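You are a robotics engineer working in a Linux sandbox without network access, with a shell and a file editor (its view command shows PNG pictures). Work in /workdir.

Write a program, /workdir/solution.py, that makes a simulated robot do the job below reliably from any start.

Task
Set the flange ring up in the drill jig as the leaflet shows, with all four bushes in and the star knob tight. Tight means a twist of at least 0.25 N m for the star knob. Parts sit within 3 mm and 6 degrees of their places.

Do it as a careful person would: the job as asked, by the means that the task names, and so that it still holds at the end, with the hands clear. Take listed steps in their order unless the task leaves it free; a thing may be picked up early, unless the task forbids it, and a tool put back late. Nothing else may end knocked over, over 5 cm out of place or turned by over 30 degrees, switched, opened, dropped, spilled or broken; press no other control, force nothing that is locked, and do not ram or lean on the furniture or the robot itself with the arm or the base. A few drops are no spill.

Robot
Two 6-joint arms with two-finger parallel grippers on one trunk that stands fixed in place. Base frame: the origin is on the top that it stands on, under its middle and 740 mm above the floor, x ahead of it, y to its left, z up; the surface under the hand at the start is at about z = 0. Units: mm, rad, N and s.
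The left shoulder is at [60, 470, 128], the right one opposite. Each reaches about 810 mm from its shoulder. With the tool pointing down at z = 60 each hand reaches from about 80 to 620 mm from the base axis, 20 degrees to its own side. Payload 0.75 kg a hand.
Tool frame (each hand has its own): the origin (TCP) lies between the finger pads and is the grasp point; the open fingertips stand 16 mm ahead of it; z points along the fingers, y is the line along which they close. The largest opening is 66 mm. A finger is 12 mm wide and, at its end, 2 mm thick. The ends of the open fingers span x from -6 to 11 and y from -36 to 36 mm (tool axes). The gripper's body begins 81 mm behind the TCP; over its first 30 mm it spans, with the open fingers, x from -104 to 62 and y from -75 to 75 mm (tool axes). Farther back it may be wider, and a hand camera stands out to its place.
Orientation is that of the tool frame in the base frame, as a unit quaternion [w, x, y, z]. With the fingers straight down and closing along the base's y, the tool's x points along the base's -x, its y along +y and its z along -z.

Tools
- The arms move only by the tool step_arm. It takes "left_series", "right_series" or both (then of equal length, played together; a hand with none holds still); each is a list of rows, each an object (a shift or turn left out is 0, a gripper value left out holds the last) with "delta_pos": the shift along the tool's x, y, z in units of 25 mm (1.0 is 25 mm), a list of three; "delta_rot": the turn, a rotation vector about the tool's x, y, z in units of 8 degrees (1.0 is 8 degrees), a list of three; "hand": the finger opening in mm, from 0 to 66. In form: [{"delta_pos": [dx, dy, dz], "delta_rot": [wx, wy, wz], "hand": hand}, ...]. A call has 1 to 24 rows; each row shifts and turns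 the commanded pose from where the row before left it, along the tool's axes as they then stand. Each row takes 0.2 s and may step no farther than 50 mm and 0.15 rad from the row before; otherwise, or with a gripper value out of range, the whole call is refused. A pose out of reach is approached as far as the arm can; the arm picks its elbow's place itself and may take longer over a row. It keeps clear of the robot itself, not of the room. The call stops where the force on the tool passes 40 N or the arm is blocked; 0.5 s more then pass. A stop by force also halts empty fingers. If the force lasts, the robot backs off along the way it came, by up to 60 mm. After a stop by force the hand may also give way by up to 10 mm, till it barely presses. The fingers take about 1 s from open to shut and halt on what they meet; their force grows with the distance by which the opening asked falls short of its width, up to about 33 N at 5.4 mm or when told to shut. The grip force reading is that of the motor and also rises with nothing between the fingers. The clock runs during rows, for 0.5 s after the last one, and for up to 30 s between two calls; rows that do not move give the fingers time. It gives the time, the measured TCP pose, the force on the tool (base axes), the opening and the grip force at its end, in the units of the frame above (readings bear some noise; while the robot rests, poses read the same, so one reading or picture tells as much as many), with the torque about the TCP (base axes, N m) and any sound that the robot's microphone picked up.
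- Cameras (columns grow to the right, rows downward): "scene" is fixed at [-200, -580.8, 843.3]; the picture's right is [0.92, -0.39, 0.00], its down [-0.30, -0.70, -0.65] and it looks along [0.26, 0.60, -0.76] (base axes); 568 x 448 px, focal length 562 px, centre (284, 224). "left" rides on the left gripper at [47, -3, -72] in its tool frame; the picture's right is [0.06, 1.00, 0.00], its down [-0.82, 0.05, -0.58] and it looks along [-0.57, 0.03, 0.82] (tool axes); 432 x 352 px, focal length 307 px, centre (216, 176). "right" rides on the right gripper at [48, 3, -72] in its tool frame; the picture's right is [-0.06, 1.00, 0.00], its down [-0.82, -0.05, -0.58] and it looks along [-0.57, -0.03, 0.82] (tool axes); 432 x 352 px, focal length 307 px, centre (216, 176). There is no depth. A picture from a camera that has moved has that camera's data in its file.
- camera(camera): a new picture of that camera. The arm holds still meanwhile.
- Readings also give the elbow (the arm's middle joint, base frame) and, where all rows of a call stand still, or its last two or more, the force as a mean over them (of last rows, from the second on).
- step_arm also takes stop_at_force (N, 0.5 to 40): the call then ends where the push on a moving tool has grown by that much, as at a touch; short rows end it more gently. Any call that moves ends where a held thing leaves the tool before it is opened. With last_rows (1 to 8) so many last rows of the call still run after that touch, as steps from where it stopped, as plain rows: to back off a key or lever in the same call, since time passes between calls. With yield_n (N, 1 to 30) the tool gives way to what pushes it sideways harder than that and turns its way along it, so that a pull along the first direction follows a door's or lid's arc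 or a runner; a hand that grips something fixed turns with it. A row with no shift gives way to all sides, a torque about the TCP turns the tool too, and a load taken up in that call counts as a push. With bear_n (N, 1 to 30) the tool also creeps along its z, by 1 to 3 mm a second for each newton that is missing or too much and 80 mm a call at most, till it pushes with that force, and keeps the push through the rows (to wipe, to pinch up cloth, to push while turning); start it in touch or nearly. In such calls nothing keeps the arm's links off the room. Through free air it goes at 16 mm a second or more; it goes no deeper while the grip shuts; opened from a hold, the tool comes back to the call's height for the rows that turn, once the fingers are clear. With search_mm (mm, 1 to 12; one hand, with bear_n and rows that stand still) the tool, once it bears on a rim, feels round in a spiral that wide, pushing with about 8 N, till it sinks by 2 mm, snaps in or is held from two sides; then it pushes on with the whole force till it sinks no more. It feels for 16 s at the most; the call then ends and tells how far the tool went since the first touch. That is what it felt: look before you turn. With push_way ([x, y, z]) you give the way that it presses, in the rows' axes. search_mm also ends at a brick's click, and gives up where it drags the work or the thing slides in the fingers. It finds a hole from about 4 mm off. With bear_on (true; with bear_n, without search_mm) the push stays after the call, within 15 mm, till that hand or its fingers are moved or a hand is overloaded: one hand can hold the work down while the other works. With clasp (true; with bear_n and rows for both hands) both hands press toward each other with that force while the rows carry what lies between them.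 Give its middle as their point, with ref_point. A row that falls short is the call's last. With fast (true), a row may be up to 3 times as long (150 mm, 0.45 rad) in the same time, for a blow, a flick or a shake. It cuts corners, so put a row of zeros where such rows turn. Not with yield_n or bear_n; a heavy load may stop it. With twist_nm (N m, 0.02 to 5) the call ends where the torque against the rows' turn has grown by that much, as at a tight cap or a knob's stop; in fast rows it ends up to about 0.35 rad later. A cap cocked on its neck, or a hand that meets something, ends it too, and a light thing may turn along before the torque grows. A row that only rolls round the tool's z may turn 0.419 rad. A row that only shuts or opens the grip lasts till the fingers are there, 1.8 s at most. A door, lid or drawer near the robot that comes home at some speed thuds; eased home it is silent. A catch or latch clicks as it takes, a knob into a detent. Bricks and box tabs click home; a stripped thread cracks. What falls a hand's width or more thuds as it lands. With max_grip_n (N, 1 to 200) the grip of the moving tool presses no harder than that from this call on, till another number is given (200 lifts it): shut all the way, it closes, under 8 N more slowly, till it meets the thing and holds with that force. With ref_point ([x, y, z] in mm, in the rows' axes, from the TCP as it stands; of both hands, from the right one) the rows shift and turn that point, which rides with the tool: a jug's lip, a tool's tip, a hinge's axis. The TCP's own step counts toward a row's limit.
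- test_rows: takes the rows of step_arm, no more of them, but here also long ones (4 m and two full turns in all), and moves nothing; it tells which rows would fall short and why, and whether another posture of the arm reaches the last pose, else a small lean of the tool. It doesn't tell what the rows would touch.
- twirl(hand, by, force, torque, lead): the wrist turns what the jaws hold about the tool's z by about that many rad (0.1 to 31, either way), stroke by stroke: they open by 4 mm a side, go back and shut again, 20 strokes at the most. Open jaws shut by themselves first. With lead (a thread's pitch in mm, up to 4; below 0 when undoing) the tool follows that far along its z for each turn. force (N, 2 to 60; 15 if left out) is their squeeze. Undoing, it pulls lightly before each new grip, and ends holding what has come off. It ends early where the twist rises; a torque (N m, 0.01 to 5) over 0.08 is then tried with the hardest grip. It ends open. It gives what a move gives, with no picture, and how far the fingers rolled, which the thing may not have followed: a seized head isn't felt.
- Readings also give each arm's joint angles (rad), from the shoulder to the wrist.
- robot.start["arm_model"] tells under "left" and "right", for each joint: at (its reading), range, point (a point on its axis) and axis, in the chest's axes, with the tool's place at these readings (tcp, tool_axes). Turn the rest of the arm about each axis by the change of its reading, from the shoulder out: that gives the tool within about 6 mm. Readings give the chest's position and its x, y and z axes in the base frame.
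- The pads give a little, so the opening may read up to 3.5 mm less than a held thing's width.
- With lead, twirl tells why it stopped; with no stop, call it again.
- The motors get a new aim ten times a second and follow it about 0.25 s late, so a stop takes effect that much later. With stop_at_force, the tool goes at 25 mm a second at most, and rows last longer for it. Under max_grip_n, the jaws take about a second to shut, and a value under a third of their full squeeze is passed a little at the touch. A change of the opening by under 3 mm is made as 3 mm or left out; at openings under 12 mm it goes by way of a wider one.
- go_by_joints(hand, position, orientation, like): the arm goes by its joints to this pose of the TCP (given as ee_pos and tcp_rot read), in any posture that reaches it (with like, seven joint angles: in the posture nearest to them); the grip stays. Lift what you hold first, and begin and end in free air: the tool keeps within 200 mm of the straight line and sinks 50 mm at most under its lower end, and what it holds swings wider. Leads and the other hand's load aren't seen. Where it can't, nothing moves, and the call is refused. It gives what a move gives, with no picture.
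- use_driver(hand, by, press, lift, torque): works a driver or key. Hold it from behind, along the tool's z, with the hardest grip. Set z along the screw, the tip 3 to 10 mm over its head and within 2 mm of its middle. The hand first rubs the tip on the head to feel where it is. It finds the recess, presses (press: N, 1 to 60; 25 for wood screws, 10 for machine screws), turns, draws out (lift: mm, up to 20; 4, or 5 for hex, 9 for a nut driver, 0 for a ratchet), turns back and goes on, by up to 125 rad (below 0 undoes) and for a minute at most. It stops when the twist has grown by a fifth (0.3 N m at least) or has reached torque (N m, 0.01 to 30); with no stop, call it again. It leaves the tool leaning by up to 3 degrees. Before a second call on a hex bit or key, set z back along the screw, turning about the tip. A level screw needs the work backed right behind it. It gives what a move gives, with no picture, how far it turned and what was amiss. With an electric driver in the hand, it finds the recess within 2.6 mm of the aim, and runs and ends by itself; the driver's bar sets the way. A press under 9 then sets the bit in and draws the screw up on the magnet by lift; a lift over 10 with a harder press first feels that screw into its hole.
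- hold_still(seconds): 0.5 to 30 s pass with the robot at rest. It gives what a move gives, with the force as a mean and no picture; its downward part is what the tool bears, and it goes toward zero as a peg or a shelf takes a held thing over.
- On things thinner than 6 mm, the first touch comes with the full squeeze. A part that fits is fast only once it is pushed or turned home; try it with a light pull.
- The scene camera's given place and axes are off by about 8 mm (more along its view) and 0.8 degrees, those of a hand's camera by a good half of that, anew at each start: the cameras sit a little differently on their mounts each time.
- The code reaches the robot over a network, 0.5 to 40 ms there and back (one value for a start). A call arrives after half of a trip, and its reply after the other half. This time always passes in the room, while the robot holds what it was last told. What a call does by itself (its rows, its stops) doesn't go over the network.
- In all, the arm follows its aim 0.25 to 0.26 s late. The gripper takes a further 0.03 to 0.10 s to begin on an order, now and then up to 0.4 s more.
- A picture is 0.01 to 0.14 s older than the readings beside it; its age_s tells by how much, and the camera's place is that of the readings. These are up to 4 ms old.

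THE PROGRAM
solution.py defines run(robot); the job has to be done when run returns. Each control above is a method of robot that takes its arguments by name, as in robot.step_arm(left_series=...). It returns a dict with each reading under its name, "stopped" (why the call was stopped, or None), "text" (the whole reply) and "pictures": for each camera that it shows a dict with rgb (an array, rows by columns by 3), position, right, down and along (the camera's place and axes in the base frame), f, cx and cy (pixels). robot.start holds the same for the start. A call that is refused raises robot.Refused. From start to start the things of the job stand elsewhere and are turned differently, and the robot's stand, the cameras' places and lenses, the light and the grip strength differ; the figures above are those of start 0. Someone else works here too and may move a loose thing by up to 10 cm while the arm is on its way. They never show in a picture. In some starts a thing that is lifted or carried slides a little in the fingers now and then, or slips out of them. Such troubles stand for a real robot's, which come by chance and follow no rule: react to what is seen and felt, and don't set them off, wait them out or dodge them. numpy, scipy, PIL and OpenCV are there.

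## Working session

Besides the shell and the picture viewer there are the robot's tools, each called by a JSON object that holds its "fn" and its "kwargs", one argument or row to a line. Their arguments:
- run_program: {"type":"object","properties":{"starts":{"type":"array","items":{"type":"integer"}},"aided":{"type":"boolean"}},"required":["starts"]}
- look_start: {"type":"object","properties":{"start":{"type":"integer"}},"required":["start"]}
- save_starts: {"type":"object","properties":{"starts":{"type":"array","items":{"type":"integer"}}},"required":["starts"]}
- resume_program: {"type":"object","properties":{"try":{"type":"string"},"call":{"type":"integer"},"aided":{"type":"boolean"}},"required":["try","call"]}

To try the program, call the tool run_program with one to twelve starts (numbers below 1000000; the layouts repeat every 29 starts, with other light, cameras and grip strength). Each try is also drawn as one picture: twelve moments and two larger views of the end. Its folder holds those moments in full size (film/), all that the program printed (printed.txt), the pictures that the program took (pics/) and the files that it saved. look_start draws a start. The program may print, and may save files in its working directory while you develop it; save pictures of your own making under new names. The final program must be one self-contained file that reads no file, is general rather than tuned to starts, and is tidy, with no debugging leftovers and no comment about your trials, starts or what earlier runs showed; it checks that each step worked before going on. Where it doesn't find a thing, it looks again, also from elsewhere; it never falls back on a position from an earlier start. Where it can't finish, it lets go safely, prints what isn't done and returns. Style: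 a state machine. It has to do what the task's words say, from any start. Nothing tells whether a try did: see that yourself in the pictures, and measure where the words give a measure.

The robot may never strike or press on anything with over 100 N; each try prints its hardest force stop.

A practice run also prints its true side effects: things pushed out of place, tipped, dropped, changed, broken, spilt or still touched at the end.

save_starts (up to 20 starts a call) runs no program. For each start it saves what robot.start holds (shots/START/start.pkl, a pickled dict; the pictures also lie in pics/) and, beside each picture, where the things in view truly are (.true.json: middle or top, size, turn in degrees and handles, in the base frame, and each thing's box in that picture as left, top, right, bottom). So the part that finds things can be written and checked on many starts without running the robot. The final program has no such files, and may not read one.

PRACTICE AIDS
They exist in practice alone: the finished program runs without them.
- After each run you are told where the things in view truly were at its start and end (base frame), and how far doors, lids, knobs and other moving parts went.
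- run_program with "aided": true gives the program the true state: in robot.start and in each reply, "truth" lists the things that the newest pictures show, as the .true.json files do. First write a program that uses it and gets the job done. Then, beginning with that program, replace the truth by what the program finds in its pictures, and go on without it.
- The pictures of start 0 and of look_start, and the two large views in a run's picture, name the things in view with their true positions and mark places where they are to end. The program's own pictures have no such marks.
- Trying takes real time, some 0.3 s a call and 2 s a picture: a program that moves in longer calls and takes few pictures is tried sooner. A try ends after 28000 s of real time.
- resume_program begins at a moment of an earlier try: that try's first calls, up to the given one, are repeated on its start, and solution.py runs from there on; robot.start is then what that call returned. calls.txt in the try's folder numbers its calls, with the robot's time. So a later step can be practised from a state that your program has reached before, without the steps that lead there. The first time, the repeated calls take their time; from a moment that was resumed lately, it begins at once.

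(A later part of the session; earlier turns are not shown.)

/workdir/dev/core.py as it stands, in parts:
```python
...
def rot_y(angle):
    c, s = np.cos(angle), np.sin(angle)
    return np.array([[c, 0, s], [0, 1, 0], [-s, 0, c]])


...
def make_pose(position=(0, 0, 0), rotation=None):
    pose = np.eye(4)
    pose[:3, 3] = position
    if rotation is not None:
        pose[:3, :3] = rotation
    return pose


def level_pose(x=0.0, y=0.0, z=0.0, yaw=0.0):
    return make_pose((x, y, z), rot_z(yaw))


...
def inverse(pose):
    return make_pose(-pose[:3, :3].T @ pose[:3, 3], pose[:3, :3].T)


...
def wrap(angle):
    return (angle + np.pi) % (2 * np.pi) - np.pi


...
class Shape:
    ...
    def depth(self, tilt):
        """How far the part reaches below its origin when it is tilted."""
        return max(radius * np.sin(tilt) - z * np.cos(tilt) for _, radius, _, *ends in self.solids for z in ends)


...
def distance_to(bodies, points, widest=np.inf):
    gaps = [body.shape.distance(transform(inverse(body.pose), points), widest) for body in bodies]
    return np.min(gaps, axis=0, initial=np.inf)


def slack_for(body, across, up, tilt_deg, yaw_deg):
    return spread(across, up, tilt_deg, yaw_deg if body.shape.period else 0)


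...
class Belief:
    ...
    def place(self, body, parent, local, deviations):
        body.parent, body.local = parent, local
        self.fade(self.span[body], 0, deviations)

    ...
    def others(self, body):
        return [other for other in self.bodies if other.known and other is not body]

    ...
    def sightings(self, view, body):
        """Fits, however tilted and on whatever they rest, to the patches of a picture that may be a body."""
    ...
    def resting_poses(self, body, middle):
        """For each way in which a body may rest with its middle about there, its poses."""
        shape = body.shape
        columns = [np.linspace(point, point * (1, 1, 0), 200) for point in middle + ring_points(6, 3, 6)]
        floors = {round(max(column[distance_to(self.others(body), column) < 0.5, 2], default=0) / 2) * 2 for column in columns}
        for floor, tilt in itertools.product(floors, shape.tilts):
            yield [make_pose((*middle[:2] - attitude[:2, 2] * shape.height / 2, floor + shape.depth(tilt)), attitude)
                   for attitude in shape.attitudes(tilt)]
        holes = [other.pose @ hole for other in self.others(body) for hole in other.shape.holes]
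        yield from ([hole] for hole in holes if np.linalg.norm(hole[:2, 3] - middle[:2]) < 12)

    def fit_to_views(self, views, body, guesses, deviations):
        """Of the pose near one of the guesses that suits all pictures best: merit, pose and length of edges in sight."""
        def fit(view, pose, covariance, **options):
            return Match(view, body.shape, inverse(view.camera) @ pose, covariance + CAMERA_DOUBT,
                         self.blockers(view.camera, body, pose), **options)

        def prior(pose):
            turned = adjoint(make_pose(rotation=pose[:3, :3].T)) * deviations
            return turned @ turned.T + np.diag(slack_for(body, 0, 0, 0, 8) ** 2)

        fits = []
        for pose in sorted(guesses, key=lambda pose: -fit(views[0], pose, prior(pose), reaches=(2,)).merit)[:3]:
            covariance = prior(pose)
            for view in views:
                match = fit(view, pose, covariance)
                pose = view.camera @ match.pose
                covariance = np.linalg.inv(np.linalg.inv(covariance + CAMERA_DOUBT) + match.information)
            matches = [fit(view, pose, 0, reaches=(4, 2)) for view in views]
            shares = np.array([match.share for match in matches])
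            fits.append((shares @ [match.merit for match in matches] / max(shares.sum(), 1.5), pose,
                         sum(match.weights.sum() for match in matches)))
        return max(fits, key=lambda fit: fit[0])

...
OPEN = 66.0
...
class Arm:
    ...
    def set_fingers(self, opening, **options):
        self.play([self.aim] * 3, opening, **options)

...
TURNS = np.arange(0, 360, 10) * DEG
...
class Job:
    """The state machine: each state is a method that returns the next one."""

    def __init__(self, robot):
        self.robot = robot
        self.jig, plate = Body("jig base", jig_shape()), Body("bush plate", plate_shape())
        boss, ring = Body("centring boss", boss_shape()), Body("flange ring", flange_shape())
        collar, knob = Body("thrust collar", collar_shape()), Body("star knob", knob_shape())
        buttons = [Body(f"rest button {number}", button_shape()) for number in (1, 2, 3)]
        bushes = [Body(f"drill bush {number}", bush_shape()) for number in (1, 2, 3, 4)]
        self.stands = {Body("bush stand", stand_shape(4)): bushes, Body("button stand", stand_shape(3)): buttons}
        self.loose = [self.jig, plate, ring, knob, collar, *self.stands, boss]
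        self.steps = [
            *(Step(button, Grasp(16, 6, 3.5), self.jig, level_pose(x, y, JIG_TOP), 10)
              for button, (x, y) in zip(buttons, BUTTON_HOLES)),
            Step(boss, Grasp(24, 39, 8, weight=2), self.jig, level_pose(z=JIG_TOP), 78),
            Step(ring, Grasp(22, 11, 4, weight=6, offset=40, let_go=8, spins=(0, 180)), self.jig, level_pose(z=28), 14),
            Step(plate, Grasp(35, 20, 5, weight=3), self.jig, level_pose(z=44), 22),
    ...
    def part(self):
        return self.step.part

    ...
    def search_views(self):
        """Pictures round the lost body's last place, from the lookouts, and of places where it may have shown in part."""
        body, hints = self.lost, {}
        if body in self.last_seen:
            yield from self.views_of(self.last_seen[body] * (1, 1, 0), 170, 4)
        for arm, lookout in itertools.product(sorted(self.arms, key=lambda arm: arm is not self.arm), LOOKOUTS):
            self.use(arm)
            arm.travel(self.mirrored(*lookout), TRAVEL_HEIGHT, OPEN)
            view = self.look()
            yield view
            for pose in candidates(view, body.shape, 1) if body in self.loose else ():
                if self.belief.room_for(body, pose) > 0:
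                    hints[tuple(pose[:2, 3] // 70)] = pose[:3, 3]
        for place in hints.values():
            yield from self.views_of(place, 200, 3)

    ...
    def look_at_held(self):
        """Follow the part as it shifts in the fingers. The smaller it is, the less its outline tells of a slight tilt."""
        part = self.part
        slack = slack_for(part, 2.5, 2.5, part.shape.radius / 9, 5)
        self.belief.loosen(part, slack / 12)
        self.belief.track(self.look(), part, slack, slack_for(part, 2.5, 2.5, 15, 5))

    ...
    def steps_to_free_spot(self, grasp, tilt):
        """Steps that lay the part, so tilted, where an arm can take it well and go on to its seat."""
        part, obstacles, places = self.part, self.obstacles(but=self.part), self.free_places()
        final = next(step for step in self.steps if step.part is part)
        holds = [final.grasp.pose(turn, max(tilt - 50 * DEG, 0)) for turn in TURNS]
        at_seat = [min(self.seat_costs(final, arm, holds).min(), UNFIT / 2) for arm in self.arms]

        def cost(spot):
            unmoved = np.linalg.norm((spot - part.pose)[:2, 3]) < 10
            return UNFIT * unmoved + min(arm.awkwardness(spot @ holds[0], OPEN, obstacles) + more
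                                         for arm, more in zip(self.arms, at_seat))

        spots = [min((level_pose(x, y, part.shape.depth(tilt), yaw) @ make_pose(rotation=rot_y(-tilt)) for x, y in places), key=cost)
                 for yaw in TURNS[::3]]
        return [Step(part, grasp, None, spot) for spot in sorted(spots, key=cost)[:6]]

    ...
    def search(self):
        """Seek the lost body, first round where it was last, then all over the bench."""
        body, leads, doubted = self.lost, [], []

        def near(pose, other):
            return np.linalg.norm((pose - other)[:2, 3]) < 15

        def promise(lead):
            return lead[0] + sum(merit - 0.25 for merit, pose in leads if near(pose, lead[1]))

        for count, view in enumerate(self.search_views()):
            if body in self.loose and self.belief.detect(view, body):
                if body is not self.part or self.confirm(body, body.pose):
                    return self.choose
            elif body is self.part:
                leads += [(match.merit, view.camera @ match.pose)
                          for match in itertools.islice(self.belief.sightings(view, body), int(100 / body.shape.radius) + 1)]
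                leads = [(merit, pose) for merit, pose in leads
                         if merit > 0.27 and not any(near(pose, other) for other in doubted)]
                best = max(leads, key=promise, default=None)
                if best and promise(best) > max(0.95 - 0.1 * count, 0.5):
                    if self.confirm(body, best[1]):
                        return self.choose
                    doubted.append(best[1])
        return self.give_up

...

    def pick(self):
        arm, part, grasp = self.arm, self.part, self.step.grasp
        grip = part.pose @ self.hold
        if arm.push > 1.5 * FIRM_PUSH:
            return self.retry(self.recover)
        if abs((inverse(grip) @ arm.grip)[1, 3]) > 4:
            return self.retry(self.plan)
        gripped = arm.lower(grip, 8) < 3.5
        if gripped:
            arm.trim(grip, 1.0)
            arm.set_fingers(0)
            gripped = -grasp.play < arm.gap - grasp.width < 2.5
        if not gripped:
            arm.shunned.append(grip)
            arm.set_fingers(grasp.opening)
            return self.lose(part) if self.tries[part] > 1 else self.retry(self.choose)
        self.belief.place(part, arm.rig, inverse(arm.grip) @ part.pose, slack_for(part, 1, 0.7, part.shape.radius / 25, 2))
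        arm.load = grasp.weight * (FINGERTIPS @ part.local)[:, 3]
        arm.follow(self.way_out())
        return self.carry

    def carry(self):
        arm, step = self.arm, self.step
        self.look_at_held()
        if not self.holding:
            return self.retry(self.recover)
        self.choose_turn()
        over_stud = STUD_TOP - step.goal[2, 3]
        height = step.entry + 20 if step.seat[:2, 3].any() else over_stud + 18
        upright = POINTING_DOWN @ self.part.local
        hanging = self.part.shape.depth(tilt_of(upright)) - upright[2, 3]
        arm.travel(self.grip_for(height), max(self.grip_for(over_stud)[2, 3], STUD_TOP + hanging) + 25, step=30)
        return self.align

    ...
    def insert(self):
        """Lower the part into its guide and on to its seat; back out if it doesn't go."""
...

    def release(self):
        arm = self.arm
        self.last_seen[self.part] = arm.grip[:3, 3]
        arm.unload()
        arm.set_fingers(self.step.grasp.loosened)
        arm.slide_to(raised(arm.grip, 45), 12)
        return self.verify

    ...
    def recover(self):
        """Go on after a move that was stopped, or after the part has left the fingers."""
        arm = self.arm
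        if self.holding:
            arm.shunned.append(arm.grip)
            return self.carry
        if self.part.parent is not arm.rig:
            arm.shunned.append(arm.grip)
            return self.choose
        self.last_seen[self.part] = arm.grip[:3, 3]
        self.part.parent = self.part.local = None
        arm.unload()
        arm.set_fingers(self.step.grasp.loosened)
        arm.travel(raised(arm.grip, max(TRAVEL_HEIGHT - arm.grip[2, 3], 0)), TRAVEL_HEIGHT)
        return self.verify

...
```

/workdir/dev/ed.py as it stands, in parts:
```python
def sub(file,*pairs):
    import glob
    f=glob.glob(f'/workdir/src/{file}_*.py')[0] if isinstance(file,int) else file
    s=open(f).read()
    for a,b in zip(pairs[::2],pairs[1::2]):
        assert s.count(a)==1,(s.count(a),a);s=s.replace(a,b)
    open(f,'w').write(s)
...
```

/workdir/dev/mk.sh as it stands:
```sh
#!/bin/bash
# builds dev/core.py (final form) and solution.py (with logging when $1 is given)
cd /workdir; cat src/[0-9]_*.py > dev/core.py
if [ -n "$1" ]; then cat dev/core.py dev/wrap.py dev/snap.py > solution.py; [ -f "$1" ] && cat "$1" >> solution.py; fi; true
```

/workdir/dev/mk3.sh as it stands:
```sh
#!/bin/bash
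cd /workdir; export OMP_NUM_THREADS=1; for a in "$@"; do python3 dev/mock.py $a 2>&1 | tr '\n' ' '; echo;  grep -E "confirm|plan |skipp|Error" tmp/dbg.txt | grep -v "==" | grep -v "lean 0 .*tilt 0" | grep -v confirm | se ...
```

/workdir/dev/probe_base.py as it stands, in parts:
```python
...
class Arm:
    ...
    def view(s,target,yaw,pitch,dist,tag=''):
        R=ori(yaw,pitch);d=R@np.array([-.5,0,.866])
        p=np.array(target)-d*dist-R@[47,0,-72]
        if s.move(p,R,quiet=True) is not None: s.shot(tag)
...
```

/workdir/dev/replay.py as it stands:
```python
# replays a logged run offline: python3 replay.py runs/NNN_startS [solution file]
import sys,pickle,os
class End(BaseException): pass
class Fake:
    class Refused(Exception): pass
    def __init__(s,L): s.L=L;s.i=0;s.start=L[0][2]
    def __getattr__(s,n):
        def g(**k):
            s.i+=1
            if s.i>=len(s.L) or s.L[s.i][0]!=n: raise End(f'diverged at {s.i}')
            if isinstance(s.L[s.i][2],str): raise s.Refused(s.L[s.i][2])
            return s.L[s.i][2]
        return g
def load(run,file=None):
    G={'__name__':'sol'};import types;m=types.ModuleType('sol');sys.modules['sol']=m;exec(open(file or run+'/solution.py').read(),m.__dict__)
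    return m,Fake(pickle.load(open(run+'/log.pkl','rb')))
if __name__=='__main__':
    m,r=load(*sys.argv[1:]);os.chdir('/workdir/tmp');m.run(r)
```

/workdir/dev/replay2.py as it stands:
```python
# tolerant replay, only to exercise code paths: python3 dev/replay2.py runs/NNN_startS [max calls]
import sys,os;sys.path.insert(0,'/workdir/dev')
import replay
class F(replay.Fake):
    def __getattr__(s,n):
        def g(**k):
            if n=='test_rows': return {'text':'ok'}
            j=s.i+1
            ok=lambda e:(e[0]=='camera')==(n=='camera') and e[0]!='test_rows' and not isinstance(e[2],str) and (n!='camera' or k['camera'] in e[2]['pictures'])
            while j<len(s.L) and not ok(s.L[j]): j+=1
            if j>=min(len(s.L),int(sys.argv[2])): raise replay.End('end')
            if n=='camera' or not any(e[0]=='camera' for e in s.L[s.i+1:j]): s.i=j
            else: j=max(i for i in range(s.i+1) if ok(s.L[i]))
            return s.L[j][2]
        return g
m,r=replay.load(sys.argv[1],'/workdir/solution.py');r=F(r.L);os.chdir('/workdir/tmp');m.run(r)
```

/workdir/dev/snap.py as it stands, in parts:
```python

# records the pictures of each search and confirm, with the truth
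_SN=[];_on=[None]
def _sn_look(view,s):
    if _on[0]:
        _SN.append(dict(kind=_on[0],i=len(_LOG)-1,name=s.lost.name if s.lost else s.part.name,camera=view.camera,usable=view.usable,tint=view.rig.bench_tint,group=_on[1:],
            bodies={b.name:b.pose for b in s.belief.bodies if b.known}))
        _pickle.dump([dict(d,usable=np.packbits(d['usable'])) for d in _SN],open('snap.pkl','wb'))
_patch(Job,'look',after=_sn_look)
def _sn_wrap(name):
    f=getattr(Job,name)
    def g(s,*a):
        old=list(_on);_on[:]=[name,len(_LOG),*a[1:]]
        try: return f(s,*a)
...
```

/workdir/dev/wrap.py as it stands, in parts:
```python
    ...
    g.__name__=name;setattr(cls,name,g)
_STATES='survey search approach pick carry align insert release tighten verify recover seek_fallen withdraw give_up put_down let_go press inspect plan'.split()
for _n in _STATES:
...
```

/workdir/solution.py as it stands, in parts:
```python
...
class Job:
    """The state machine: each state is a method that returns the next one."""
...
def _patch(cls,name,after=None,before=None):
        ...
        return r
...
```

```bash
cd /workdir && export OMP_NUM_THREADS=1; cat > tmp/e.py <<'EOF'
import sys;sys.path.insert(0,'/workdir/dev')
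from ed import *
sub(3,'''        shape = body.shape
        columns =''','''        shape, others = body.shape, self.others(body)
        columns =''','''column[distance_to(self.others(body), column) < 0.5, 2]''','''column[distance_to(others, column) < 0.5, 2]''',
'''[other.pose @ hole for other in self.others(body) for hole''','''[other.pose @ hole for other in others for hole''',
'''"""Of the pose near one of the guesses that suits all pictures best: merit, pose and length of edges in sight."""''',
'''"""The best fit to all pictures near one of the guesses: its merit, pose and length of edges in sight."""''')
sub(5,'''"""Pictures round the lost body's last place, from the lookouts, and of places where it may have shown in part."""''',
'''"""Pictures round the lost body's last place, from the lookouts, and of places that hint at it."""''',
'''"""Follow the part as it shifts in the fingers. The smaller it is, the less its outline tells of a slight tilt."""''',
'''"""Follow the part as it shifts in the fingers. The smaller it is, the less its outline tells of a tilt."""''',
'''        spots = [min((level_pose(x, y, part.shape.depth(tilt), yaw) @ make_pose(rotation=rot_y(-tilt)) for x, y in places), key=cost)
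                 for yaw in TURNS[::3]]
''','''        lying = make_pose((0, 0, part.shape.depth(tilt)), rot_y(-tilt))
        spots = [min((level_pose(x, y, 0, yaw) @ lying for x, y in places), key=cost) for yaw in TURNS[::3]]
''','''                leads += [(match.merit, view.camera @ match.pose)
                          for match in itertools.islice(self.belief.sightings(view, body), int(100 / body.shape.radius) + 1)]
''','''                matches = itertools.islice(self.belief.sightings(view, body), int(100 / body.shape.radius) + 1)
                leads += [(match.merit, view.camera @ match.pose) for match in matches]
''','''        self.belief.place(part, arm.rig, inverse(arm.grip) @ part.pose, slack_for(part, 1, 0.7, part.shape.radius / 25, 2))
''','''        deviations = slack_for(part, 1, 0.7, part.shape.radius / 25, 2)
        self.belief.place(part, arm.rig, inverse(arm.grip) @ part.pose, deviations)
''','''    """The state machine: each state is a method that returns the next one."""
''','''    """The state machine: each state is a method that returns the next one.

    at first:         survey > choose
    for each part:    plan > approach > pick > carry > align > insert > release > verify > choose
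    at last:          tighten, stroke by stroke > inspect > withdraw > report
    after a mishap:   recover or search, and on from there
    with no way on:   give_up > put_down > open_hand > withdraw > report
    """
''','''        if self.part.parent is not arm.rig:
            arm.shunned.append(arm.grip)
            return self.choose
''','''        if self.part.parent is not arm.rig:
            arm.shunned.append(arm.grip)
            arm.set_fingers(np.clip(arm.gap, self.step.grasp.loosened, OPEN))
            return self.choose
''','''        if not self.holding:
            return self.withdraw
''','''        if not self.holding:
            return self.open_hand
''','''    def pick(self):
''','''    def pick(self):
        """Shut the fingers on the part and lift it, if their gap tells that they have it."""
''','''    def carry(self):
''','''    def carry(self):
        """Take the part over its seat, clear of the stud."""
''','''    def release(self):
''','''    def release(self):
        """Open the fingers a little and draw them up."""
''')
sub('/workdir/dev/wrap.py',"put_down let_go press inspect","put_down open_hand inspect")
EOF
python3 tmp/e.py; dev/mk.sh dev/p_drop.py; dev/mk3.sh "14 1001" | head -1; python3 dev/replay2.py runs/018_start2009 400 | tail -3; awk 'length>120' dev/core.py
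```

```text
The flange ring is set up and the star knob is tight. calls 1023 pics 238 real 39 time 1638 
replay.End: end

calls 128 pics 29 real 30
```

```bash
cd /workdir && cat > dev/p_give.py <<'EOF'
import os as _os
_n=int(_os.getcwd().split('start')[-1]) if 'start' in _os.getcwd() else 0
def _skip(r,s): s.steps=s.steps[{0:0,1:4,2:5}[_n%3]:]
_patch(Job,'survey',after=_skip)
def align(s): return s.give_up
Job.align=align
EOF
dev/mk.sh dev/p_give.py; python3 -c "import ast;ast.parse(open('solution.py').read())"
```

```text
(no output)
```

{"fn": "run_program", "kwargs": {
  "starts": [0,1,2],
  "aided": true
}}

```text
start 0: the program ran to its end; ended at 151 s after 62 calls; force stops 0; side effects: none; picture: runs/032_start0/film.png
truly, at the start (base frame, mm): jig base middle [155.0, 47.0, 47.0], turned -90.0 degrees; rest button middle [52.0, 333.0, 17.0], turned -103.0 degrees; rest button middle [41.0, 286.0, 17.0], turned -103.0 degrees; rest button middle [31.0, 240.0, 17.0], turned -103.0 degrees; centring boss middle [164.0, 194.0, 25.0], turned -85.0 degrees; flange ring middle [262.0, 366.0, 8.0], turned -90.0 degrees; bush plate middle [279.0, -181.0, 14.0], turned -74.0 degrees; drill bush middle [78.0, -167.0, 18.0], turned -92.0 degrees; drill bush middle [76.0, -215.0, 18.0], turned -92.0 degrees; drill bush middle [74.0, -263.0, 18.0], turned -92.0 degrees; drill bush middle [73.0, -311.0, 18.0], turned -92.0 degrees; thrust collar middle [169.0, -130.0, 6.0], turned -64.0 degrees; star knob middle [148.0, -248.0, 14.0], turned -79.0 degrees; leaflet middle [485.0, 124.0, 133.0], turned -91.0 degrees; bush stand middle [75.0, -239.0, 8.0], turned -92.0 degrees; button stand middle [41.0, 286.0, 8.0], turned -103.0 degrees
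truly, at the end (base frame, mm): jig base middle [155.0, 47.0, 47.0], turned -90.0 degrees; rest button middle [52.0, 334.0, 17.0], turned -103.0 degrees; rest button middle [41.0, 287.0, 17.0], turned -103.0 degrees; rest button middle [301.0, -1.0, 11.0], turned -69.0 degrees; centring boss middle [164.0, 194.0, 25.0], turned -85.0 degrees; flange ring middle [262.0, 366.0, 8.0], turned -90.0 degrees; bush plate middle [279.0, -181.0, 14.0], turned -74.0 degrees; drill bush middle [78.0, -167.0, 18.0], turned -92.0 degrees; drill bush middle [76.0, -215.0, 18.0], turned -92.0 degrees; drill bush middle [74.0, -263.0, 18.0], turned -92.0 degrees; drill bush middle [73.0, -311.0, 18.0], turned -92.0 degrees; thrust collar middle [169.0, -130.0, 6.0], turned -64.0 degrees; star knob middle [148.0, -248.0, 14.0], turned -79.0 degrees; bush stand middle [75.0, -239.0, 8.0], turned -92.0 degrees; button stand middle [41.0, 287.0, 8.0], turned -103.0 degrees; leaflet middle [485.0, 124.0, 133.0], turned -91.0 degrees
Not done: rest button 1 in its place, rest button 2 in its place, rest button 3 in its place, centring boss in its place, flange ring in its place, bush plate in its place, drill bush 1 in its place, drill bush 2 in its place, drill bush 3 in its place, drill bush 4 in its place, thrust collar in its place, star knob in its place, star knob tight
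calls 63 pics 13 real 138

start 1: the program ran to its end; ended at 175 s after 80 calls; force stops 0; side effects: none; picture: runs/032_start1/film.png
truly, at the start (base frame, mm): jig base middle [145.0, 53.0, 47.0], turned 90.0 degrees; rest button middle [278.0, -193.0, 17.0], turned 87.0 degrees; rest button middle [281.0, -145.0, 17.0], turned 87.0 degrees; rest button middle [284.0, -97.0, 17.0], turned 87.0 degrees; centring boss middle [144.0, -168.0, 25.0], turned 83.0 degrees; flange ring middle [7.0, -277.0, 8.0], turned 82.0 degrees; bush plate middle [34.0, 289.0, 14.0], turned 84.0 degrees; drill bush middle [291.0, 103.0, 18.0], turned 95.0 degrees; drill bush middle [287.0, 151.0, 18.0], turned 95.0 degrees; drill bush middle [282.0, 199.0, 18.0], turned 95.0 degrees; drill bush middle [278.0, 247.0, 18.0], turned 95.0 degrees; thrust collar middle [141.0, 200.0, 6.0], turned 95.0 degrees; star knob middle [227.0, 396.0, 14.0], turned 123.0 degrees; bush stand middle [285.0, 175.0, 8.0], turned 95.0 degrees; button stand middle [281.0, -145.0, 8.0], turned 87.0 degrees
truly, at the end (base frame, mm): jig base middle [145.0, 53.0, 47.0], turned 90.0 degrees; rest button middle [278.0, -193.0, 17.0], turned 87.0 degrees; rest button middle [281.0, -145.0, 17.0], turned 87.0 degrees; rest button middle [284.0, -97.0, 17.0], turned 87.0 degrees; centring boss middle [144.0, -168.0, 25.0], turned 83.0 degrees; flange ring middle [223.0, -314.0, 8.0], turned 24.0 degrees; bush plate middle [34.0, 289.0, 14.0], turned 84.0 degrees; drill bush middle [291.0, 103.0, 18.0], turned 95.0 degrees; drill bush middle [287.0, 151.0, 18.0], turned 95.0 degrees; drill bush middle [282.0, 199.0, 18.0], turned 95.0 degrees; drill bush middle [278.0,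 247.0, 18.0], turned 95.0 degrees; thrust collar middle [141.0, 200.0, 6.0], turned 95.0 degrees; star knob middle [227.0, 396.0, 14.0], turned 123.0 degrees; bush stand middle [285.0, 175.0, 8.0], turned 95.0 degrees; button stand middle [281.0, -145.0, 8.0], turned 87.0 degrees
Not done: flange ring in its place, bush plate in its place, drill bush 1 in its place, drill bush 2 in its place, drill bush 3 in its place, drill bush 4 in its place, thrust collar in its place, star knob in its place, star knob tight
calls 81 pics 18 real 161

start 2: the program ran to its end; ended at 146 s after 62 calls; force stops 0; side effects: none; picture: runs/032_start2/film.png
truly, at the start (base frame, mm): jig base middle [155.0, 47.0, 47.0], turned -90.0 degrees; rest button middle [41.0, 256.0, 17.0], turned -95.0 degrees; rest button middle [37.0, 208.0, 17.0], turned -95.0 degrees; rest button middle [32.0, 161.0, 17.0], turned -95.0 degrees; centring boss middle [175.0, 257.0, 25.0], turned -85.0 degrees; flange ring middle [286.0, 258.0, 8.0], turned -90.0 degrees; bush plate middle [242.0, -161.0, 14.0], turned -91.0 degrees; drill bush middle [26.0, -149.0, 18.0], turned -105.0 degrees; drill bush middle [14.0, -196.0, 18.0], turned -105.0 degrees; drill bush middle [1.0, -242.0, 18.0], turned -105.0 degrees; thrust collar middle [138.0, -121.0, 6.0], turned -69.0 degrees; star knob middle [164.0, -290.0, 14.0], turned -72.0 degrees; leaflet middle [441.0, -32.0, 133.0], turned -86.0 degrees
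truly, at the end (base frame, mm): jig base middle [155.0, 47.0, 47.0], turned -90.0 degrees; rest button middle [41.0, 256.0, 17.0], turned -95.0 degrees; rest button middle [37.0, 208.0, 17.0], turned -95.0 degrees; rest button middle [32.0, 161.0, 17.0], turned -95.0 degrees; centring boss middle [175.0, 257.0, 25.0], turned -85.0 degrees; flange ring middle [286.0, 258.0, 8.0], turned -90.0 degrees; bush plate middle [258.0, -134.0, 14.0], turned -104.0 degrees; drill bush middle [26.0, -149.0, 18.0], turned -105.0 degrees; drill bush middle [14.0, -196.0, 18.0], turned -105.0 degrees; drill bush middle [1.0, -242.0, 18.0], turned -105.0 degrees; thrust collar middle [138.0, -121.0, 6.0], turned -69.0 degrees; star knob middle [164.0, -290.0, 14.0], turned -72.0 degrees; button stand middle [37.0, 208.0, 8.0], turned -95.0 degrees; bush stand middle [20.0, -172.0, 8.0], turned -105.0 degrees; leaflet middle [441.0, -32.0, 133.0], turned -86.0 degrees
Not done: bush plate in its place, drill bush 1 in its place, drill bush 2 in its place, drill bush 3 in its place, drill bush 4 in its place, thrust collar in its place, star knob in its place, star knob tight
calls 63 pics 13 real 138
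```

```bash
cd /workdir && dev/mk.sh && cp dev/core.py solution.py && export OMP_NUM_THREADS=1 && python3 dev/replay2.py runs/018_start2009 200 2>&1 | tail -1; wc -l solution.py; tail -5 solution.py
```

```text
replay.End: end
1932 solution.py
        print("Not done: " + ", ".join(missing) if missing else "The flange ring is set up and the star knob is tight.")


def run(robot):
    Job(robot).run()
```

{"fn": "run_program", "kwargs": {
  "starts": [50000,50001,50002,50003,50004,50005,50006,50007,50008,50009,50010,50011]
}}

```text
start 50000: the program ran to its end; ended at 848 s after 507 calls; force stops 0; side effects: none; picture: runs/033_start50000/film.png
truly, at the start (base frame, mm): jig base middle [145.0, -47.0, 47.0], turned 90.0 degrees; rest button middle [313.0, -264.0, 17.0], turned 118.0 degrees; rest button middle [290.0, -222.0, 17.0], turned 118.0 degrees; rest button middle [267.0, -180.0, 17.0], turned 118.0 degrees; flange ring middle [27.0, -251.0, 8.0], turned 73.0 degrees; bush plate middle [23.0, 166.0, 14.0], turned 99.0 degrees; drill bush middle [303.0, 95.0, 18.0], turned 118.0 degrees; drill bush middle [280.0, 137.0, 18.0], turned 118.0 degrees; drill bush middle [258.0, 180.0, 18.0], turned 118.0 degrees; drill bush middle [235.0, 222.0, 18.0], turned 118.0 degrees; thrust collar middle [142.0, 151.0, 6.0], turned 89.0 degrees; star knob middle [154.0, 251.0, 14.0], turned 97.0 degrees; bush stand middle [269.0, 159.0, 8.0], turned 118.0 degrees; button stand middle [290.0, -222.0, 8.0], turned 118.0 degrees
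truly, at the end (base frame, mm): jig base middle [145.0, -47.0, 47.0], turned 90.0 degrees; bush plate middle [145.0, -45.0, 58.0], turned 90.0 degrees; drill bush middle [117.0, -32.0, 57.0], turned 120.0 degrees; drill bush middle [116.0, -89.0, 57.0], turned -142.0 degrees; drill bush middle [173.0, -89.0, 57.0], turned -45.0 degrees; drill bush middle [173.0, -33.0, 57.0], turned 39.0 degrees; thrust collar middle [145.0, -61.0, 78.0], turned 75.0 degrees; star knob middle [145.0, -60.0, 98.0], turned -127.0 degrees; button stand middle [290.0, -221.0, 8.0], turned 119.0 degrees; bush stand middle [269.0, 159.0, 8.0], turned 118.0 degrees
The flange ring is set up and the star knob is tight.

start 50001: the program ran to its end; ended at 943 s after 547 calls; force stops 0; side effects: none; picture: runs/033_start50001/film.png
truly, at the start (base frame, mm): jig base middle [155.0, 47.0, 47.0], turned -90.0 degrees; rest button middle [60.0, 297.0, 17.0], turned -112.0 degrees; rest button middle [42.0, 252.0, 17.0], turned -112.0 degrees; centring boss middle [144.0, 237.0, 25.0], turned -85.0 degrees; flange ring middle [284.0, 299.0, 8.0], turned -66.0 degrees; bush plate middle [250.0, -137.0, 14.0], turned -70.0 degrees; drill bush middle [68.0, -130.0, 18.0], turned -112.0 degrees; drill bush middle [51.0, -175.0, 18.0], turned -112.0 degrees; drill bush middle [33.0, -219.0, 18.0], turned -112.0 degrees; drill bush middle [15.0, -264.0, 18.0], turned -112.0 degrees; thrust collar middle [141.0, -136.0, 6.0], turned -86.0 degrees; star knob middle [255.0, -273.0, 14.0], turned -75.0 degrees; leaflet middle [480.0, -17.0, 133.0], turned -98.0 degrees; bush stand middle [42.0, -197.0, 8.0], turned -112.0 degrees; button stand middle [42.0, 252.0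, 8.0], turned -112.0 degrees
truly, at the end (base frame, mm): jig base middle [155.0, 48.0, 47.0], turned -90.0 degrees; flange ring middle [154.0, 61.0, 36.0], turned -123.0 degrees; bush plate middle [155.0, 45.0, 58.0], turned -90.0 degrees; drill bush middle [127.0, 33.0, 57.0], turned -131.0 degrees; drill bush middle [127.0, 89.0, 57.0], turned 127.0 degrees; drill bush middle [184.0, 89.0, 57.0], turned 36.0 degrees; drill bush middle [183.0, 33.0, 57.0], turned -76.0 degrees; thrust collar middle [155.0, 61.0, 78.0], turned -65.0 degrees; star knob middle [155.0, 61.0, 98.0], turned 121.0 degrees; button stand middle [42.0, 253.0, 8.0], turned -112.0 degrees; bush stand middle [42.0, -198.0, 8.0], turned -112.0 degrees
The flange ring is set up and the star knob is tight.

start 50002: the program ran to its end; ended at 876 s after 525 calls; force stops 0; side effects: none; picture: runs/033_start50002/film.png
truly, at the start (base frame, mm): jig base middle [145.0, -47.0, 47.0], turned 90.0 degrees; rest button middle [274.0, -256.0, 17.0], turned 116.0 degrees; rest button middle [253.0, -212.0, 17.0], turned 116.0 degrees; rest button middle [232.0, -169.0, 17.0], turned 116.0 degrees; centring boss middle [63.0, -181.0, 25.0], turned 100.0 degrees; flange ring middle [28.0, -300.0, 8.0], turned 97.0 degrees; bush plate middle [21.0, 195.0, 14.0], turned 106.0 degrees; drill bush middle [304.0, 99.0, 18.0], turned 102.0 degrees; drill bush middle [294.0, 146.0, 18.0], turned 102.0 degrees; drill bush middle [284.0, 193.0, 18.0], turned 102.0 degrees; drill bush middle [274.0, 240.0, 18.0], turned 102.0 degrees; thrust collar middle [157.0, 183.0, 6.0], turned 114.0 degrees; star knob middle [169.0, 281.0, 14.0], turned 102.0 degrees; bush stand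 middle [289.0, 169.0, 8.0], turned 102.0 degrees; button stand middle [253.0, -212.0, 8.0], turned 116.0 degrees
truly, at the end (base frame, mm): jig base middle [145.0, -47.0, 47.0], turned 90.0 degrees; flange ring middle [146.0, -61.0, 36.0], turned 76.0 degrees; bush plate middle [145.0, -45.0, 58.0], turned 90.0 degrees; drill bush middle [117.0, -89.0, 57.0], turned 54.0 degrees; drill bush middle [174.0, -89.0, 57.0], turned -70.0 degrees; drill bush middle [174.0, -32.0, 57.0], turned 21.0 degrees; thrust collar middle [145.0, -61.0, 78.0], turned 97.0 degrees; star knob middle [145.0, -60.0, 98.0], turned -124.0 degrees; button stand middle [253.0, -212.0, 8.0], turned 114.0 degrees; bush stand middle [288.0, 171.0, 8.0], turned 102.0 degrees
The flange ring is set up and the star knob is tight.

start 50003: the program ran to its end; ended at 878 s after 498 calls; force stops 0; side effects: none; picture: runs/033_start50003/film.png
truly, at the start (base frame, mm): jig base middle [145.0, -47.0, 47.0], turned 90.0 degrees; rest button middle [217.0, -297.0, 17.0], turned 76.0 degrees; rest button middle [229.0, -250.0, 17.0], turned 76.0 degrees; rest button middle [240.0, -204.0, 17.0], turned 76.0 degrees; centring boss middle [-4.0, -102.0, 25.0], turned 92.0 degrees; flange ring middle [8.0, -305.0, 8.0], turned 98.0 degrees; bush plate middle [29.0, 172.0, 14.0], turned 117.0 degrees; drill bush middle [295.0, -1.0, 18.0], turned 99.0 degrees; drill bush middle [287.0, 46.0, 18.0], turned 99.0 degrees; drill bush middle [279.0, 94.0, 18.0], turned 99.0 degrees; drill bush middle [271.0, 141.0, 18.0], turned 99.0 degrees; star knob middle [225.0, 275.0, 14.0], turned 126.0 degrees; bush stand middle [283.0, 70.0, 8.0], turned 99.0 degrees; button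 stand middle [229.0, -250.0, 8.0], turned 76.0 degrees
truly, at the end (base frame, mm): jig base middle [135.0, -129.0, 47.0], turned 88.0 degrees; flange ring middle [135.0, -142.0, 36.0], turned 75.0 degrees; bush plate middle [135.0, -126.0, 58.0], turned 88.0 degrees; drill bush middle [105.0, -169.0, 57.0], turned 91.0 degrees; drill bush middle [161.0, -172.0, 57.0], turned 164.0 degrees; drill bush middle [164.0, -115.0, 57.0], turned 55.0 degrees; thrust collar middle [134.0, -143.0, 78.0], turned 71.0 degrees; star knob middle [135.0, -142.0, 98.0], turned -124.0 degrees; button stand middle [228.0, -250.0, 8.0], turned 76.0 degrees; bush stand middle [283.0, 71.0, 8.0], turned 100.0 degrees
The flange ring is set up and the star knob is tight.

start 50004: the program ran to its end; ended at 849 s after 501 calls; force stops 0; side effects: none; picture: runs/033_start50004/film.png
truly, at the start (base frame, mm): jig base middle [145.0, -47.0, 47.0], turned 90.0 degrees; rest button middle [317.0, -219.0, 17.0], turned 127.0 degrees; rest button middle [289.0, -181.0, 17.0], turned 127.0 degrees; rest button middle [260.0, -143.0, 17.0], turned 127.0 degrees; flange ring middle [8.0, -257.0, 8.0], turned 78.0 degrees; bush plate middle [33.0, 167.0, 14.0], turned 98.0 degrees; drill bush middle [299.0, 103.0, 18.0], turned 69.0 degrees; drill bush middle [317.0, 148.0, 18.0], turned 69.0 degrees; thrust collar middle [167.0, 79.0, 6.0], turned 122.0 degrees; star knob middle [225.0, 235.0, 14.0], turned 95.0 degrees; button stand middle [289.0, -181.0, 8.0], turned 127.0 degrees; bush stand middle [291.0, 81.0, 8.0], turned 69.0 degrees
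truly, at the end (base frame, mm): jig base middle [143.0, -48.0, 47.0], turned 89.0 degrees; bush plate middle [144.0, -45.0, 58.0], turned 89.0 degrees; drill bush middle [116.0, -33.0, 57.0], turned 89.0 degrees; drill bush middle [115.0, -89.0, 57.0], turned 56.0 degrees; drill bush middle [172.0, -90.0, 57.0], turned -96.0 degrees; drill bush middle [172.0, -33.0, 57.0], turned 80.0 degrees; thrust collar middle [143.0, -61.0, 78.0], turned 128.0 degrees; star knob middle [143.0, -61.0, 98.0], turned -131.0 degrees; button stand middle [289.0, -182.0, 8.0], turned 127.0 degrees; bush stand middle [290.0, 82.0, 8.0], turned 68.0 degrees
The flange ring is set up and the star knob is tight.

start 50005: the program ran to its end; ended at 865 s after 510 calls; force stops 0; side effects: none; picture: runs/033_start50005/film.png
truly, at the start (base frame, mm): jig base middle [145.0, -47.0, 47.0], turned 90.0 degrees; rest button middle [246.0, -287.0, 17.0], turned 76.0 degrees; rest button middle [257.0, -240.0, 17.0], turned 76.0 degrees; rest button middle [268.0, -193.0, 17.0], turned 76.0 degrees; centring boss middle [138.0, -237.0, 25.0], turned 112.0 degrees; flange ring middle [20.0, -236.0, 8.0], turned 74.0 degrees; bush plate middle [19.0, 179.0, 14.0], turned 111.0 degrees; drill bush middle [269.0, 17.0, 18.0], turned 90.0 degrees; drill bush middle [269.0, 65.0, 18.0], turned 90.0 degrees; drill bush middle [268.0, 113.0, 18.0], turned 90.0 degrees; drill bush middle [268.0, 161.0, 18.0], turned 90.0 degrees; thrust collar middle [148.0, 172.0, 6.0], turned 87.0 degrees; star knob middle [199.0, 297.0, 14.0], turned 87.0 degrees; button stand middle [257.0, -240.0, 8.0], turned 76.0 degrees; bush stand middle [268.0, 89.0, 8.0], turned 90.0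 degrees
truly, at the end (base frame, mm): jig base middle [145.0, -47.0, 47.0], turned 90.0 degrees; rest button middle [166.0, -24.0, 17.0], turned -113.0 degrees; flange ring middle [145.0, -61.0, 36.0], turned 56.0 degrees; bush plate middle [145.0, -45.0, 58.0], turned 90.0 degrees; drill bush middle [116.0, -32.0, 57.0], turned 108.0 degrees; drill bush middle [116.0, -88.0, 57.0], turned 79.0 degrees; drill bush middle [173.0, -89.0, 57.0], turned -82.0 degrees; drill bush middle [173.0, -32.0, 57.0], turned 15.0 degrees; thrust collar middle [145.0, -61.0, 78.0], turned 74.0 degrees; star knob middle [145.0, -60.0, 98.0], turned -163.0 degrees; button stand middle [256.0, -240.0, 8.0], turned 76.0 degrees; bush stand middle [269.0, 90.0, 8.0], turned 91.0 degrees
The flange ring is set up and the star knob is tight.

start 50006: the program ran to its end; ended at 910 s after 542 calls; force stops 0; side effects: none; picture: runs/033_start50006/film.png
truly, at the start (base frame, mm): jig base middle [155.0, 47.0, 47.0], turned -90.0 degrees; rest button middle [-12.0, 196.0, 17.0], turned -75.0 degrees; rest button middle [0.0, 149.0, 17.0], turned -75.0 degrees; centring boss middle [151.0, 274.0, 25.0], turned -120.0 degrees; flange ring middle [288.0, 330.0, 8.0], turned -97.0 degrees; bush plate middle [239.0, -220.0, 14.0], turned -93.0 degrees; drill bush middle [54.0, -96.0, 18.0], turned -116.0 degrees; drill bush middle [34.0, -139.0, 18.0], turned -116.0 degrees; drill bush middle [13.0, -182.0, 18.0], turned -116.0 degrees; drill bush middle [-8.0, -225.0, 18.0], turned -116.0 degrees; thrust collar middle [131.0, -117.0, 6.0], turned -93.0 degrees; star knob middle [115.0, -306.0, 14.0], turned -115.0 degrees
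truly, at the end (base frame, mm): jig base middle [154.0, 47.0, 47.0], turned -90.0 degrees; flange ring middle [154.0, 61.0, 36.0], turned -161.0 degrees; bush plate middle [154.0, 44.0, 58.0], turned -90.0 degrees; drill bush middle [126.0, 32.0, 57.0], turned -141.0 degrees; drill bush middle [126.0, 88.0, 57.0], turned 135.0 degrees; drill bush middle [183.0, 89.0, 57.0], turned -134.0 degrees; drill bush middle [182.0, 32.0, 57.0], turned -86.0 degrees; thrust collar middle [154.0, 60.0, 78.0], turned -83.0 degrees; star knob middle [154.0, 60.0, 98.0], turned 40.0 degrees; bush stand middle [23.0, -162.0, 8.0], turned -116.0 degrees; button stand middle [2.0, 152.0, 8.0], turned -75.0 degrees
The flange ring is set up and the star knob is tight.

start 50007: the program ran to its end; ended at 852 s after 496 calls; force stops 0; side effects: none; picture: runs/033_start50007/film.png
truly, at the start (base frame, mm): jig base middle [155.0, 47.0, 47.0], turned -90.0 degrees; rest button middle [93.0, 277.0, 17.0], turned -91.0 degrees; rest button middle [93.0, 229.0, 17.0], turned -91.0 degrees; rest button middle [92.0, 181.0, 17.0], turned -91.0 degrees; centring boss middle [258.0, 245.0, 25.0], turned -92.0 degrees; flange ring middle [193.0, 366.0, 8.0], turned -84.0 degrees; bush plate middle [280.0, -180.0, 14.0], turned -67.0 degrees; drill bush middle [-15.0, -108.0, 18.0], turned -77.0 degrees; drill bush middle [-4.0, -154.0, 18.0], turned -77.0 degrees; drill bush middle [7.0, -201.0, 18.0], turned -77.0 degrees; drill bush middle [18.0, -248.0, 18.0], turned -77.0 degrees; thrust collar middle [113.0, -94.0, 6.0], turned -51.0 degrees; star knob middle [143.0, -208.0, 14.0], turned -89.0 degrees; bush stand middle [1.0, -178.0, 8.0], turned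 -77.0 degrees; leaflet middle [485.0, 83.0, 133.0], turned -92.0 degrees; button stand middle [93.0, 229.0, 8.0], turned -91.0 degrees
truly, at the end (base frame, mm): jig base middle [155.0, 48.0, 47.0], turned -90.0 degrees; bush plate middle [155.0, 45.0, 58.0], turned -90.0 degrees; drill bush middle [127.0, 33.0, 57.0], turned -84.0 degrees; drill bush middle [127.0, 89.0, 57.0], turned 102.0 degrees; drill bush middle [184.0, 89.0, 57.0], turned 36.0 degrees; drill bush middle [183.0, 32.0, 57.0], turned -47.0 degrees; thrust collar middle [155.0, 61.0, 78.0], turned -52.0 degrees; star knob middle [155.0, 61.0, 98.0], turned 66.0 degrees; button stand middle [94.0, 230.0, 8.0], turned -91.0 degrees; leaflet middle [485.0, 83.0, 133.0], turned -92.0 degrees; bush stand middle [1.0, -177.0, 8.0], turned -77.0 degrees
The flange ring is set up and the star knob is tight.

start 50008: the program ran to its end; ended at 1171 s after 628 calls; force stops 0; side effects: none; picture: runs/033_start50008/film.png
truly, at the start (base frame, mm): jig base middle [145.0, -47.0, 47.0], turned 90.0 degrees; rest button middle [251.0, -346.0, 17.0], turned 70.0 degrees; rest button middle [268.0, -301.0, 17.0], turned 70.0 degrees; rest button middle [285.0, -256.0, 17.0], turned 70.0 degrees; centring boss middle [141.0, -237.0, 25.0], turned 74.0 degrees; flange ring middle [36.0, -298.0, 8.0], turned 89.0 degrees; bush plate middle [23.0, 172.0, 14.0], turned 100.0 degrees; drill bush middle [298.0, 57.0, 18.0], turned 95.0 degrees; drill bush middle [294.0, 104.0, 18.0], turned 95.0 degrees; drill bush middle [290.0, 152.0, 18.0], turned 95.0 degrees; drill bush middle [285.0, 200.0, 18.0], turned 95.0 degrees; thrust collar middle [179.0, 96.0, 6.0], turned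 53.0 degrees; star knob middle [173.0, 200.0, 14.0], turned 71.0 degrees; bush stand middle [292.0, 128.0, 8.0], turned 95.0 degrees; button stand middle [268.0, -301.0, 8.0], turned 70.0 degrees
truly, at the end (base frame, mm): jig base middle [145.0, -47.0, 47.0], turned 90.0 degrees; rest button middle [166.0, -96.0, 17.0], turned 140.0 degrees; flange ring middle [144.0, -60.0, 36.0], turned 77.0 degrees; bush plate middle [145.0, -44.0, 58.0], turned 90.0 degrees; drill bush middle [117.0, -31.0, 57.0], turned 102.0 degrees; drill bush middle [117.0, -88.0, 57.0], turned 121.0 degrees; drill bush middle [173.0, -88.0, 57.0], turned -65.0 degrees; drill bush middle [173.0, -32.0, 57.0], turned 12.0 degrees; thrust collar middle [145.0, -60.0, 78.0], turned 31.0 degrees; star knob middle [145.0, -60.0, 98.0], turned -146.0 degrees; button stand middle [268.0, -302.0, 8.0], turned 69.0 degrees; bush stand middle [291.0, 129.0, 8.0], turned 95.0 degrees
The flange ring is set up and the star knob is tight.

start 50009: the program ran to its end; ended at 993 s after 576 calls; force stops 0; side effects: none; picture: runs/033_start50009/film.png
truly, at the start (base frame, mm): jig base middle [145.0, 3.0, 47.0], turned 90.0 degrees; rest button middle [206.0, -257.0, 17.0], turned 70.0 degrees; rest button middle [222.0, -212.0, 17.0], turned 70.0 degrees; rest button middle [238.0, -167.0, 17.0], turned 70.0 degrees; centring boss middle [43.0, -143.0, 25.0], turned 65.0 degrees; flange ring middle [35.0, -297.0, 8.0], turned 105.0 degrees; bush plate middle [21.0, 189.0, 14.0], turned 108.0 degrees; drill bush middle [225.0, 195.0, 18.0], turned 90.0 degrees; drill bush middle [225.0, 243.0, 18.0], turned 90.0 degrees; drill bush middle [226.0, 291.0, 18.0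], turned 90.0 degrees; drill bush middle [226.0, 339.0, 18.0], turned 90.0 degrees; thrust collar middle [293.0, 109.0, 6.0], turned 101.0 degrees; star knob middle [91.0, 339.0, 14.0], turned 55.0 degrees; bush stand middle [225.0, 267.0, 8.0], turned 90.0 degrees; button stand middle [222.0, -212.0, 8.0], turned 70.0 degrees
truly, at the end (base frame, mm): jig base middle [145.0, 3.0, 47.0], turned 90.0 degrees; rest button middle [166.0, -46.0, 17.0], turned 124.0 degrees; flange ring middle [145.0, -10.0, 36.0], turned 90.0 degrees; bush plate middle [145.0, 6.0, 58.0], turned 90.0 degrees; drill bush middle [117.0, 18.0, 57.0], turned 104.0 degrees; drill bush middle [116.0, -39.0, 57.0], turned -112.0 degrees; drill bush middle [173.0, -39.0, 57.0], turned 68.0 degrees; drill bush middle [173.0, 17.0, 57.0], turned 0.0 degrees; thrust collar middle [145.0, -10.0, 78.0], turned 68.0 degrees; star knob middle [145.0, -10.0, 98.0], turned -146.0 degrees; bush stand middle [225.0, 267.0, 8.0], turned 89.0 degrees; button stand middle [222.0, -213.0, 8.0], turned 70.0 degrees
The flange ring is set up and the star knob is tight.

start 50010: the program ran to its end; ended at 941 s after 539 calls; force stops 0; side effects: none; picture: runs/033_start50010/film.png
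truly, at the start (base frame, mm): jig base middle [145.0, -47.0, 47.0], turned 90.0 degrees; rest button middle [326.0, -313.0, 17.0], turned 91.0 degrees; rest button middle [325.0, -265.0, 17.0], turned 91.0 degrees; rest button middle [324.0, -217.0, 17.0], turned 91.0 degrees; centring boss middle [160.0, -196.0, 25.0], turned 114.0 degrees; flange ring middle [17.0, -317.0, 8.0], turned 66.0 degrees; drill bush middle [296.0, 104.0, 18.0], turned 111.0 degrees; drill bush middle [278.0, 149.0, 18.0], turned 111.0 degrees; drill bush middle [260.0, 193.0, 18.0], turned 111.0 degrees; drill bush middle [243.0, 238.0, 18.0], turned 111.0 degrees; thrust collar middle [158.0, 169.0, 6.0], turned 83.0 degrees; star knob middle [150.0, 288.0, 14.0], turned 73.0 degrees; button stand middle [325.0, -265.0, 8.0], turned 91.0 degrees; bush stand middle [269.0, 171.0, 8.0], turned 111.0 degrees
truly, at the end (base frame, mm): jig base middle [149.0, -51.0, 47.0], turned 88.0 degrees; bush plate middle [149.0, -48.0, 58.0], turned 88.0 degrees; drill bush middle [120.0, -92.0, 57.0], turned -143.0 degrees; drill bush middle [176.0, -93.0, 57.0], turned -52.0 degrees; drill bush middle [178.0, -37.0, 57.0], turned 75.0 degrees; thrust collar middle [148.0, -63.0, 78.0], turned 64.0 degrees; star knob middle [148.0, -64.0, 98.0], turned -143.0 degrees; button stand middle [324.0, -266.0, 8.0], turned 91.0 degrees; bush stand middle [269.0, 172.0, 8.0], turned 111.0 degrees
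The flange ring is set up and the star knob is tight.

start 50011: the program ran to its end; ended at 871 s after 523 calls; force stops 0; side effects: none; picture: runs/033_start50011/film.png
truly, at the start (base frame, mm): jig base middle [155.0, 47.0, 47.0], turned -90.0 degrees; rest button middle [74.0, 261.0, 17.0], turned -65.0 degrees; rest button middle [95.0, 218.0, 17.0], turned -65.0 degrees; rest button middle [115.0, 174.0, 17.0], turned -65.0 degrees; centring boss middle [218.0, 239.0, 25.0], turned -92.0 degrees; flange ring middle [242.0, 363.0, 8.0], turned -63.0 degrees; bush plate middle [243.0, -139.0, 14.0], turned -75.0 degrees; drill bush middle [-4.0, -95.0, 18.0], turned -79.0 degrees; drill bush middle [5.0, -142.0, 18.0], turned -79.0 degrees; drill bush middle [15.0, -189.0, 18.0], turned -79.0 degrees; drill bush middle [24.0, -236.0, 18.0], turned -79.0 degrees; thrust collar middle [110.0, -132.0, 6.0], turned -115.0 degrees; star knob middle [104.0, -284.0, 14.0], turned -57.0 degrees; leaflet middle [464.0, -29.0, 133.0], turned -98.0 degrees; button stand middle [95.0, 218.0, 8.0], turned -65.0 degrees; bush stand middle [10.0, -165.0, 8.0], turned -79.0 degrees
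truly, at the end (base frame, mm): jig base middle [155.0, 48.0, 47.0], turned -90.0 degrees; rest button middle [134.0, 25.0, 17.0], turned 95.0 degrees; flange ring middle [155.0, 61.0, 36.0], turned -120.0 degrees; bush plate middle [155.0, 45.0, 58.0], turned -90.0 degrees; drill bush middle [127.0, 33.0, 57.0], turned -99.0 degrees; drill bush middle [126.0, 89.0, 57.0], turned -179.0 degrees; drill bush middle [183.0, 90.0, 57.0], turned -100.0 degrees; drill bush middle [183.0, 33.0, 57.0], turned -52.0 degrees; thrust collar middle [155.0, 61.0, 78.0], turned -109.0 degrees; star knob middle [155.0, 61.0, 98.0], turned 84.0 degrees; button stand middle [95.0, 219.0, 8.0], turned -65.0 degrees; bush stand middle [11.0, -166.0, 8.0], turned -79.0 degrees; leaflet middle [464.0, -29.0, 133.0], turned -98.0 degrees
The flange ring is set up and the star knob is tight.
```

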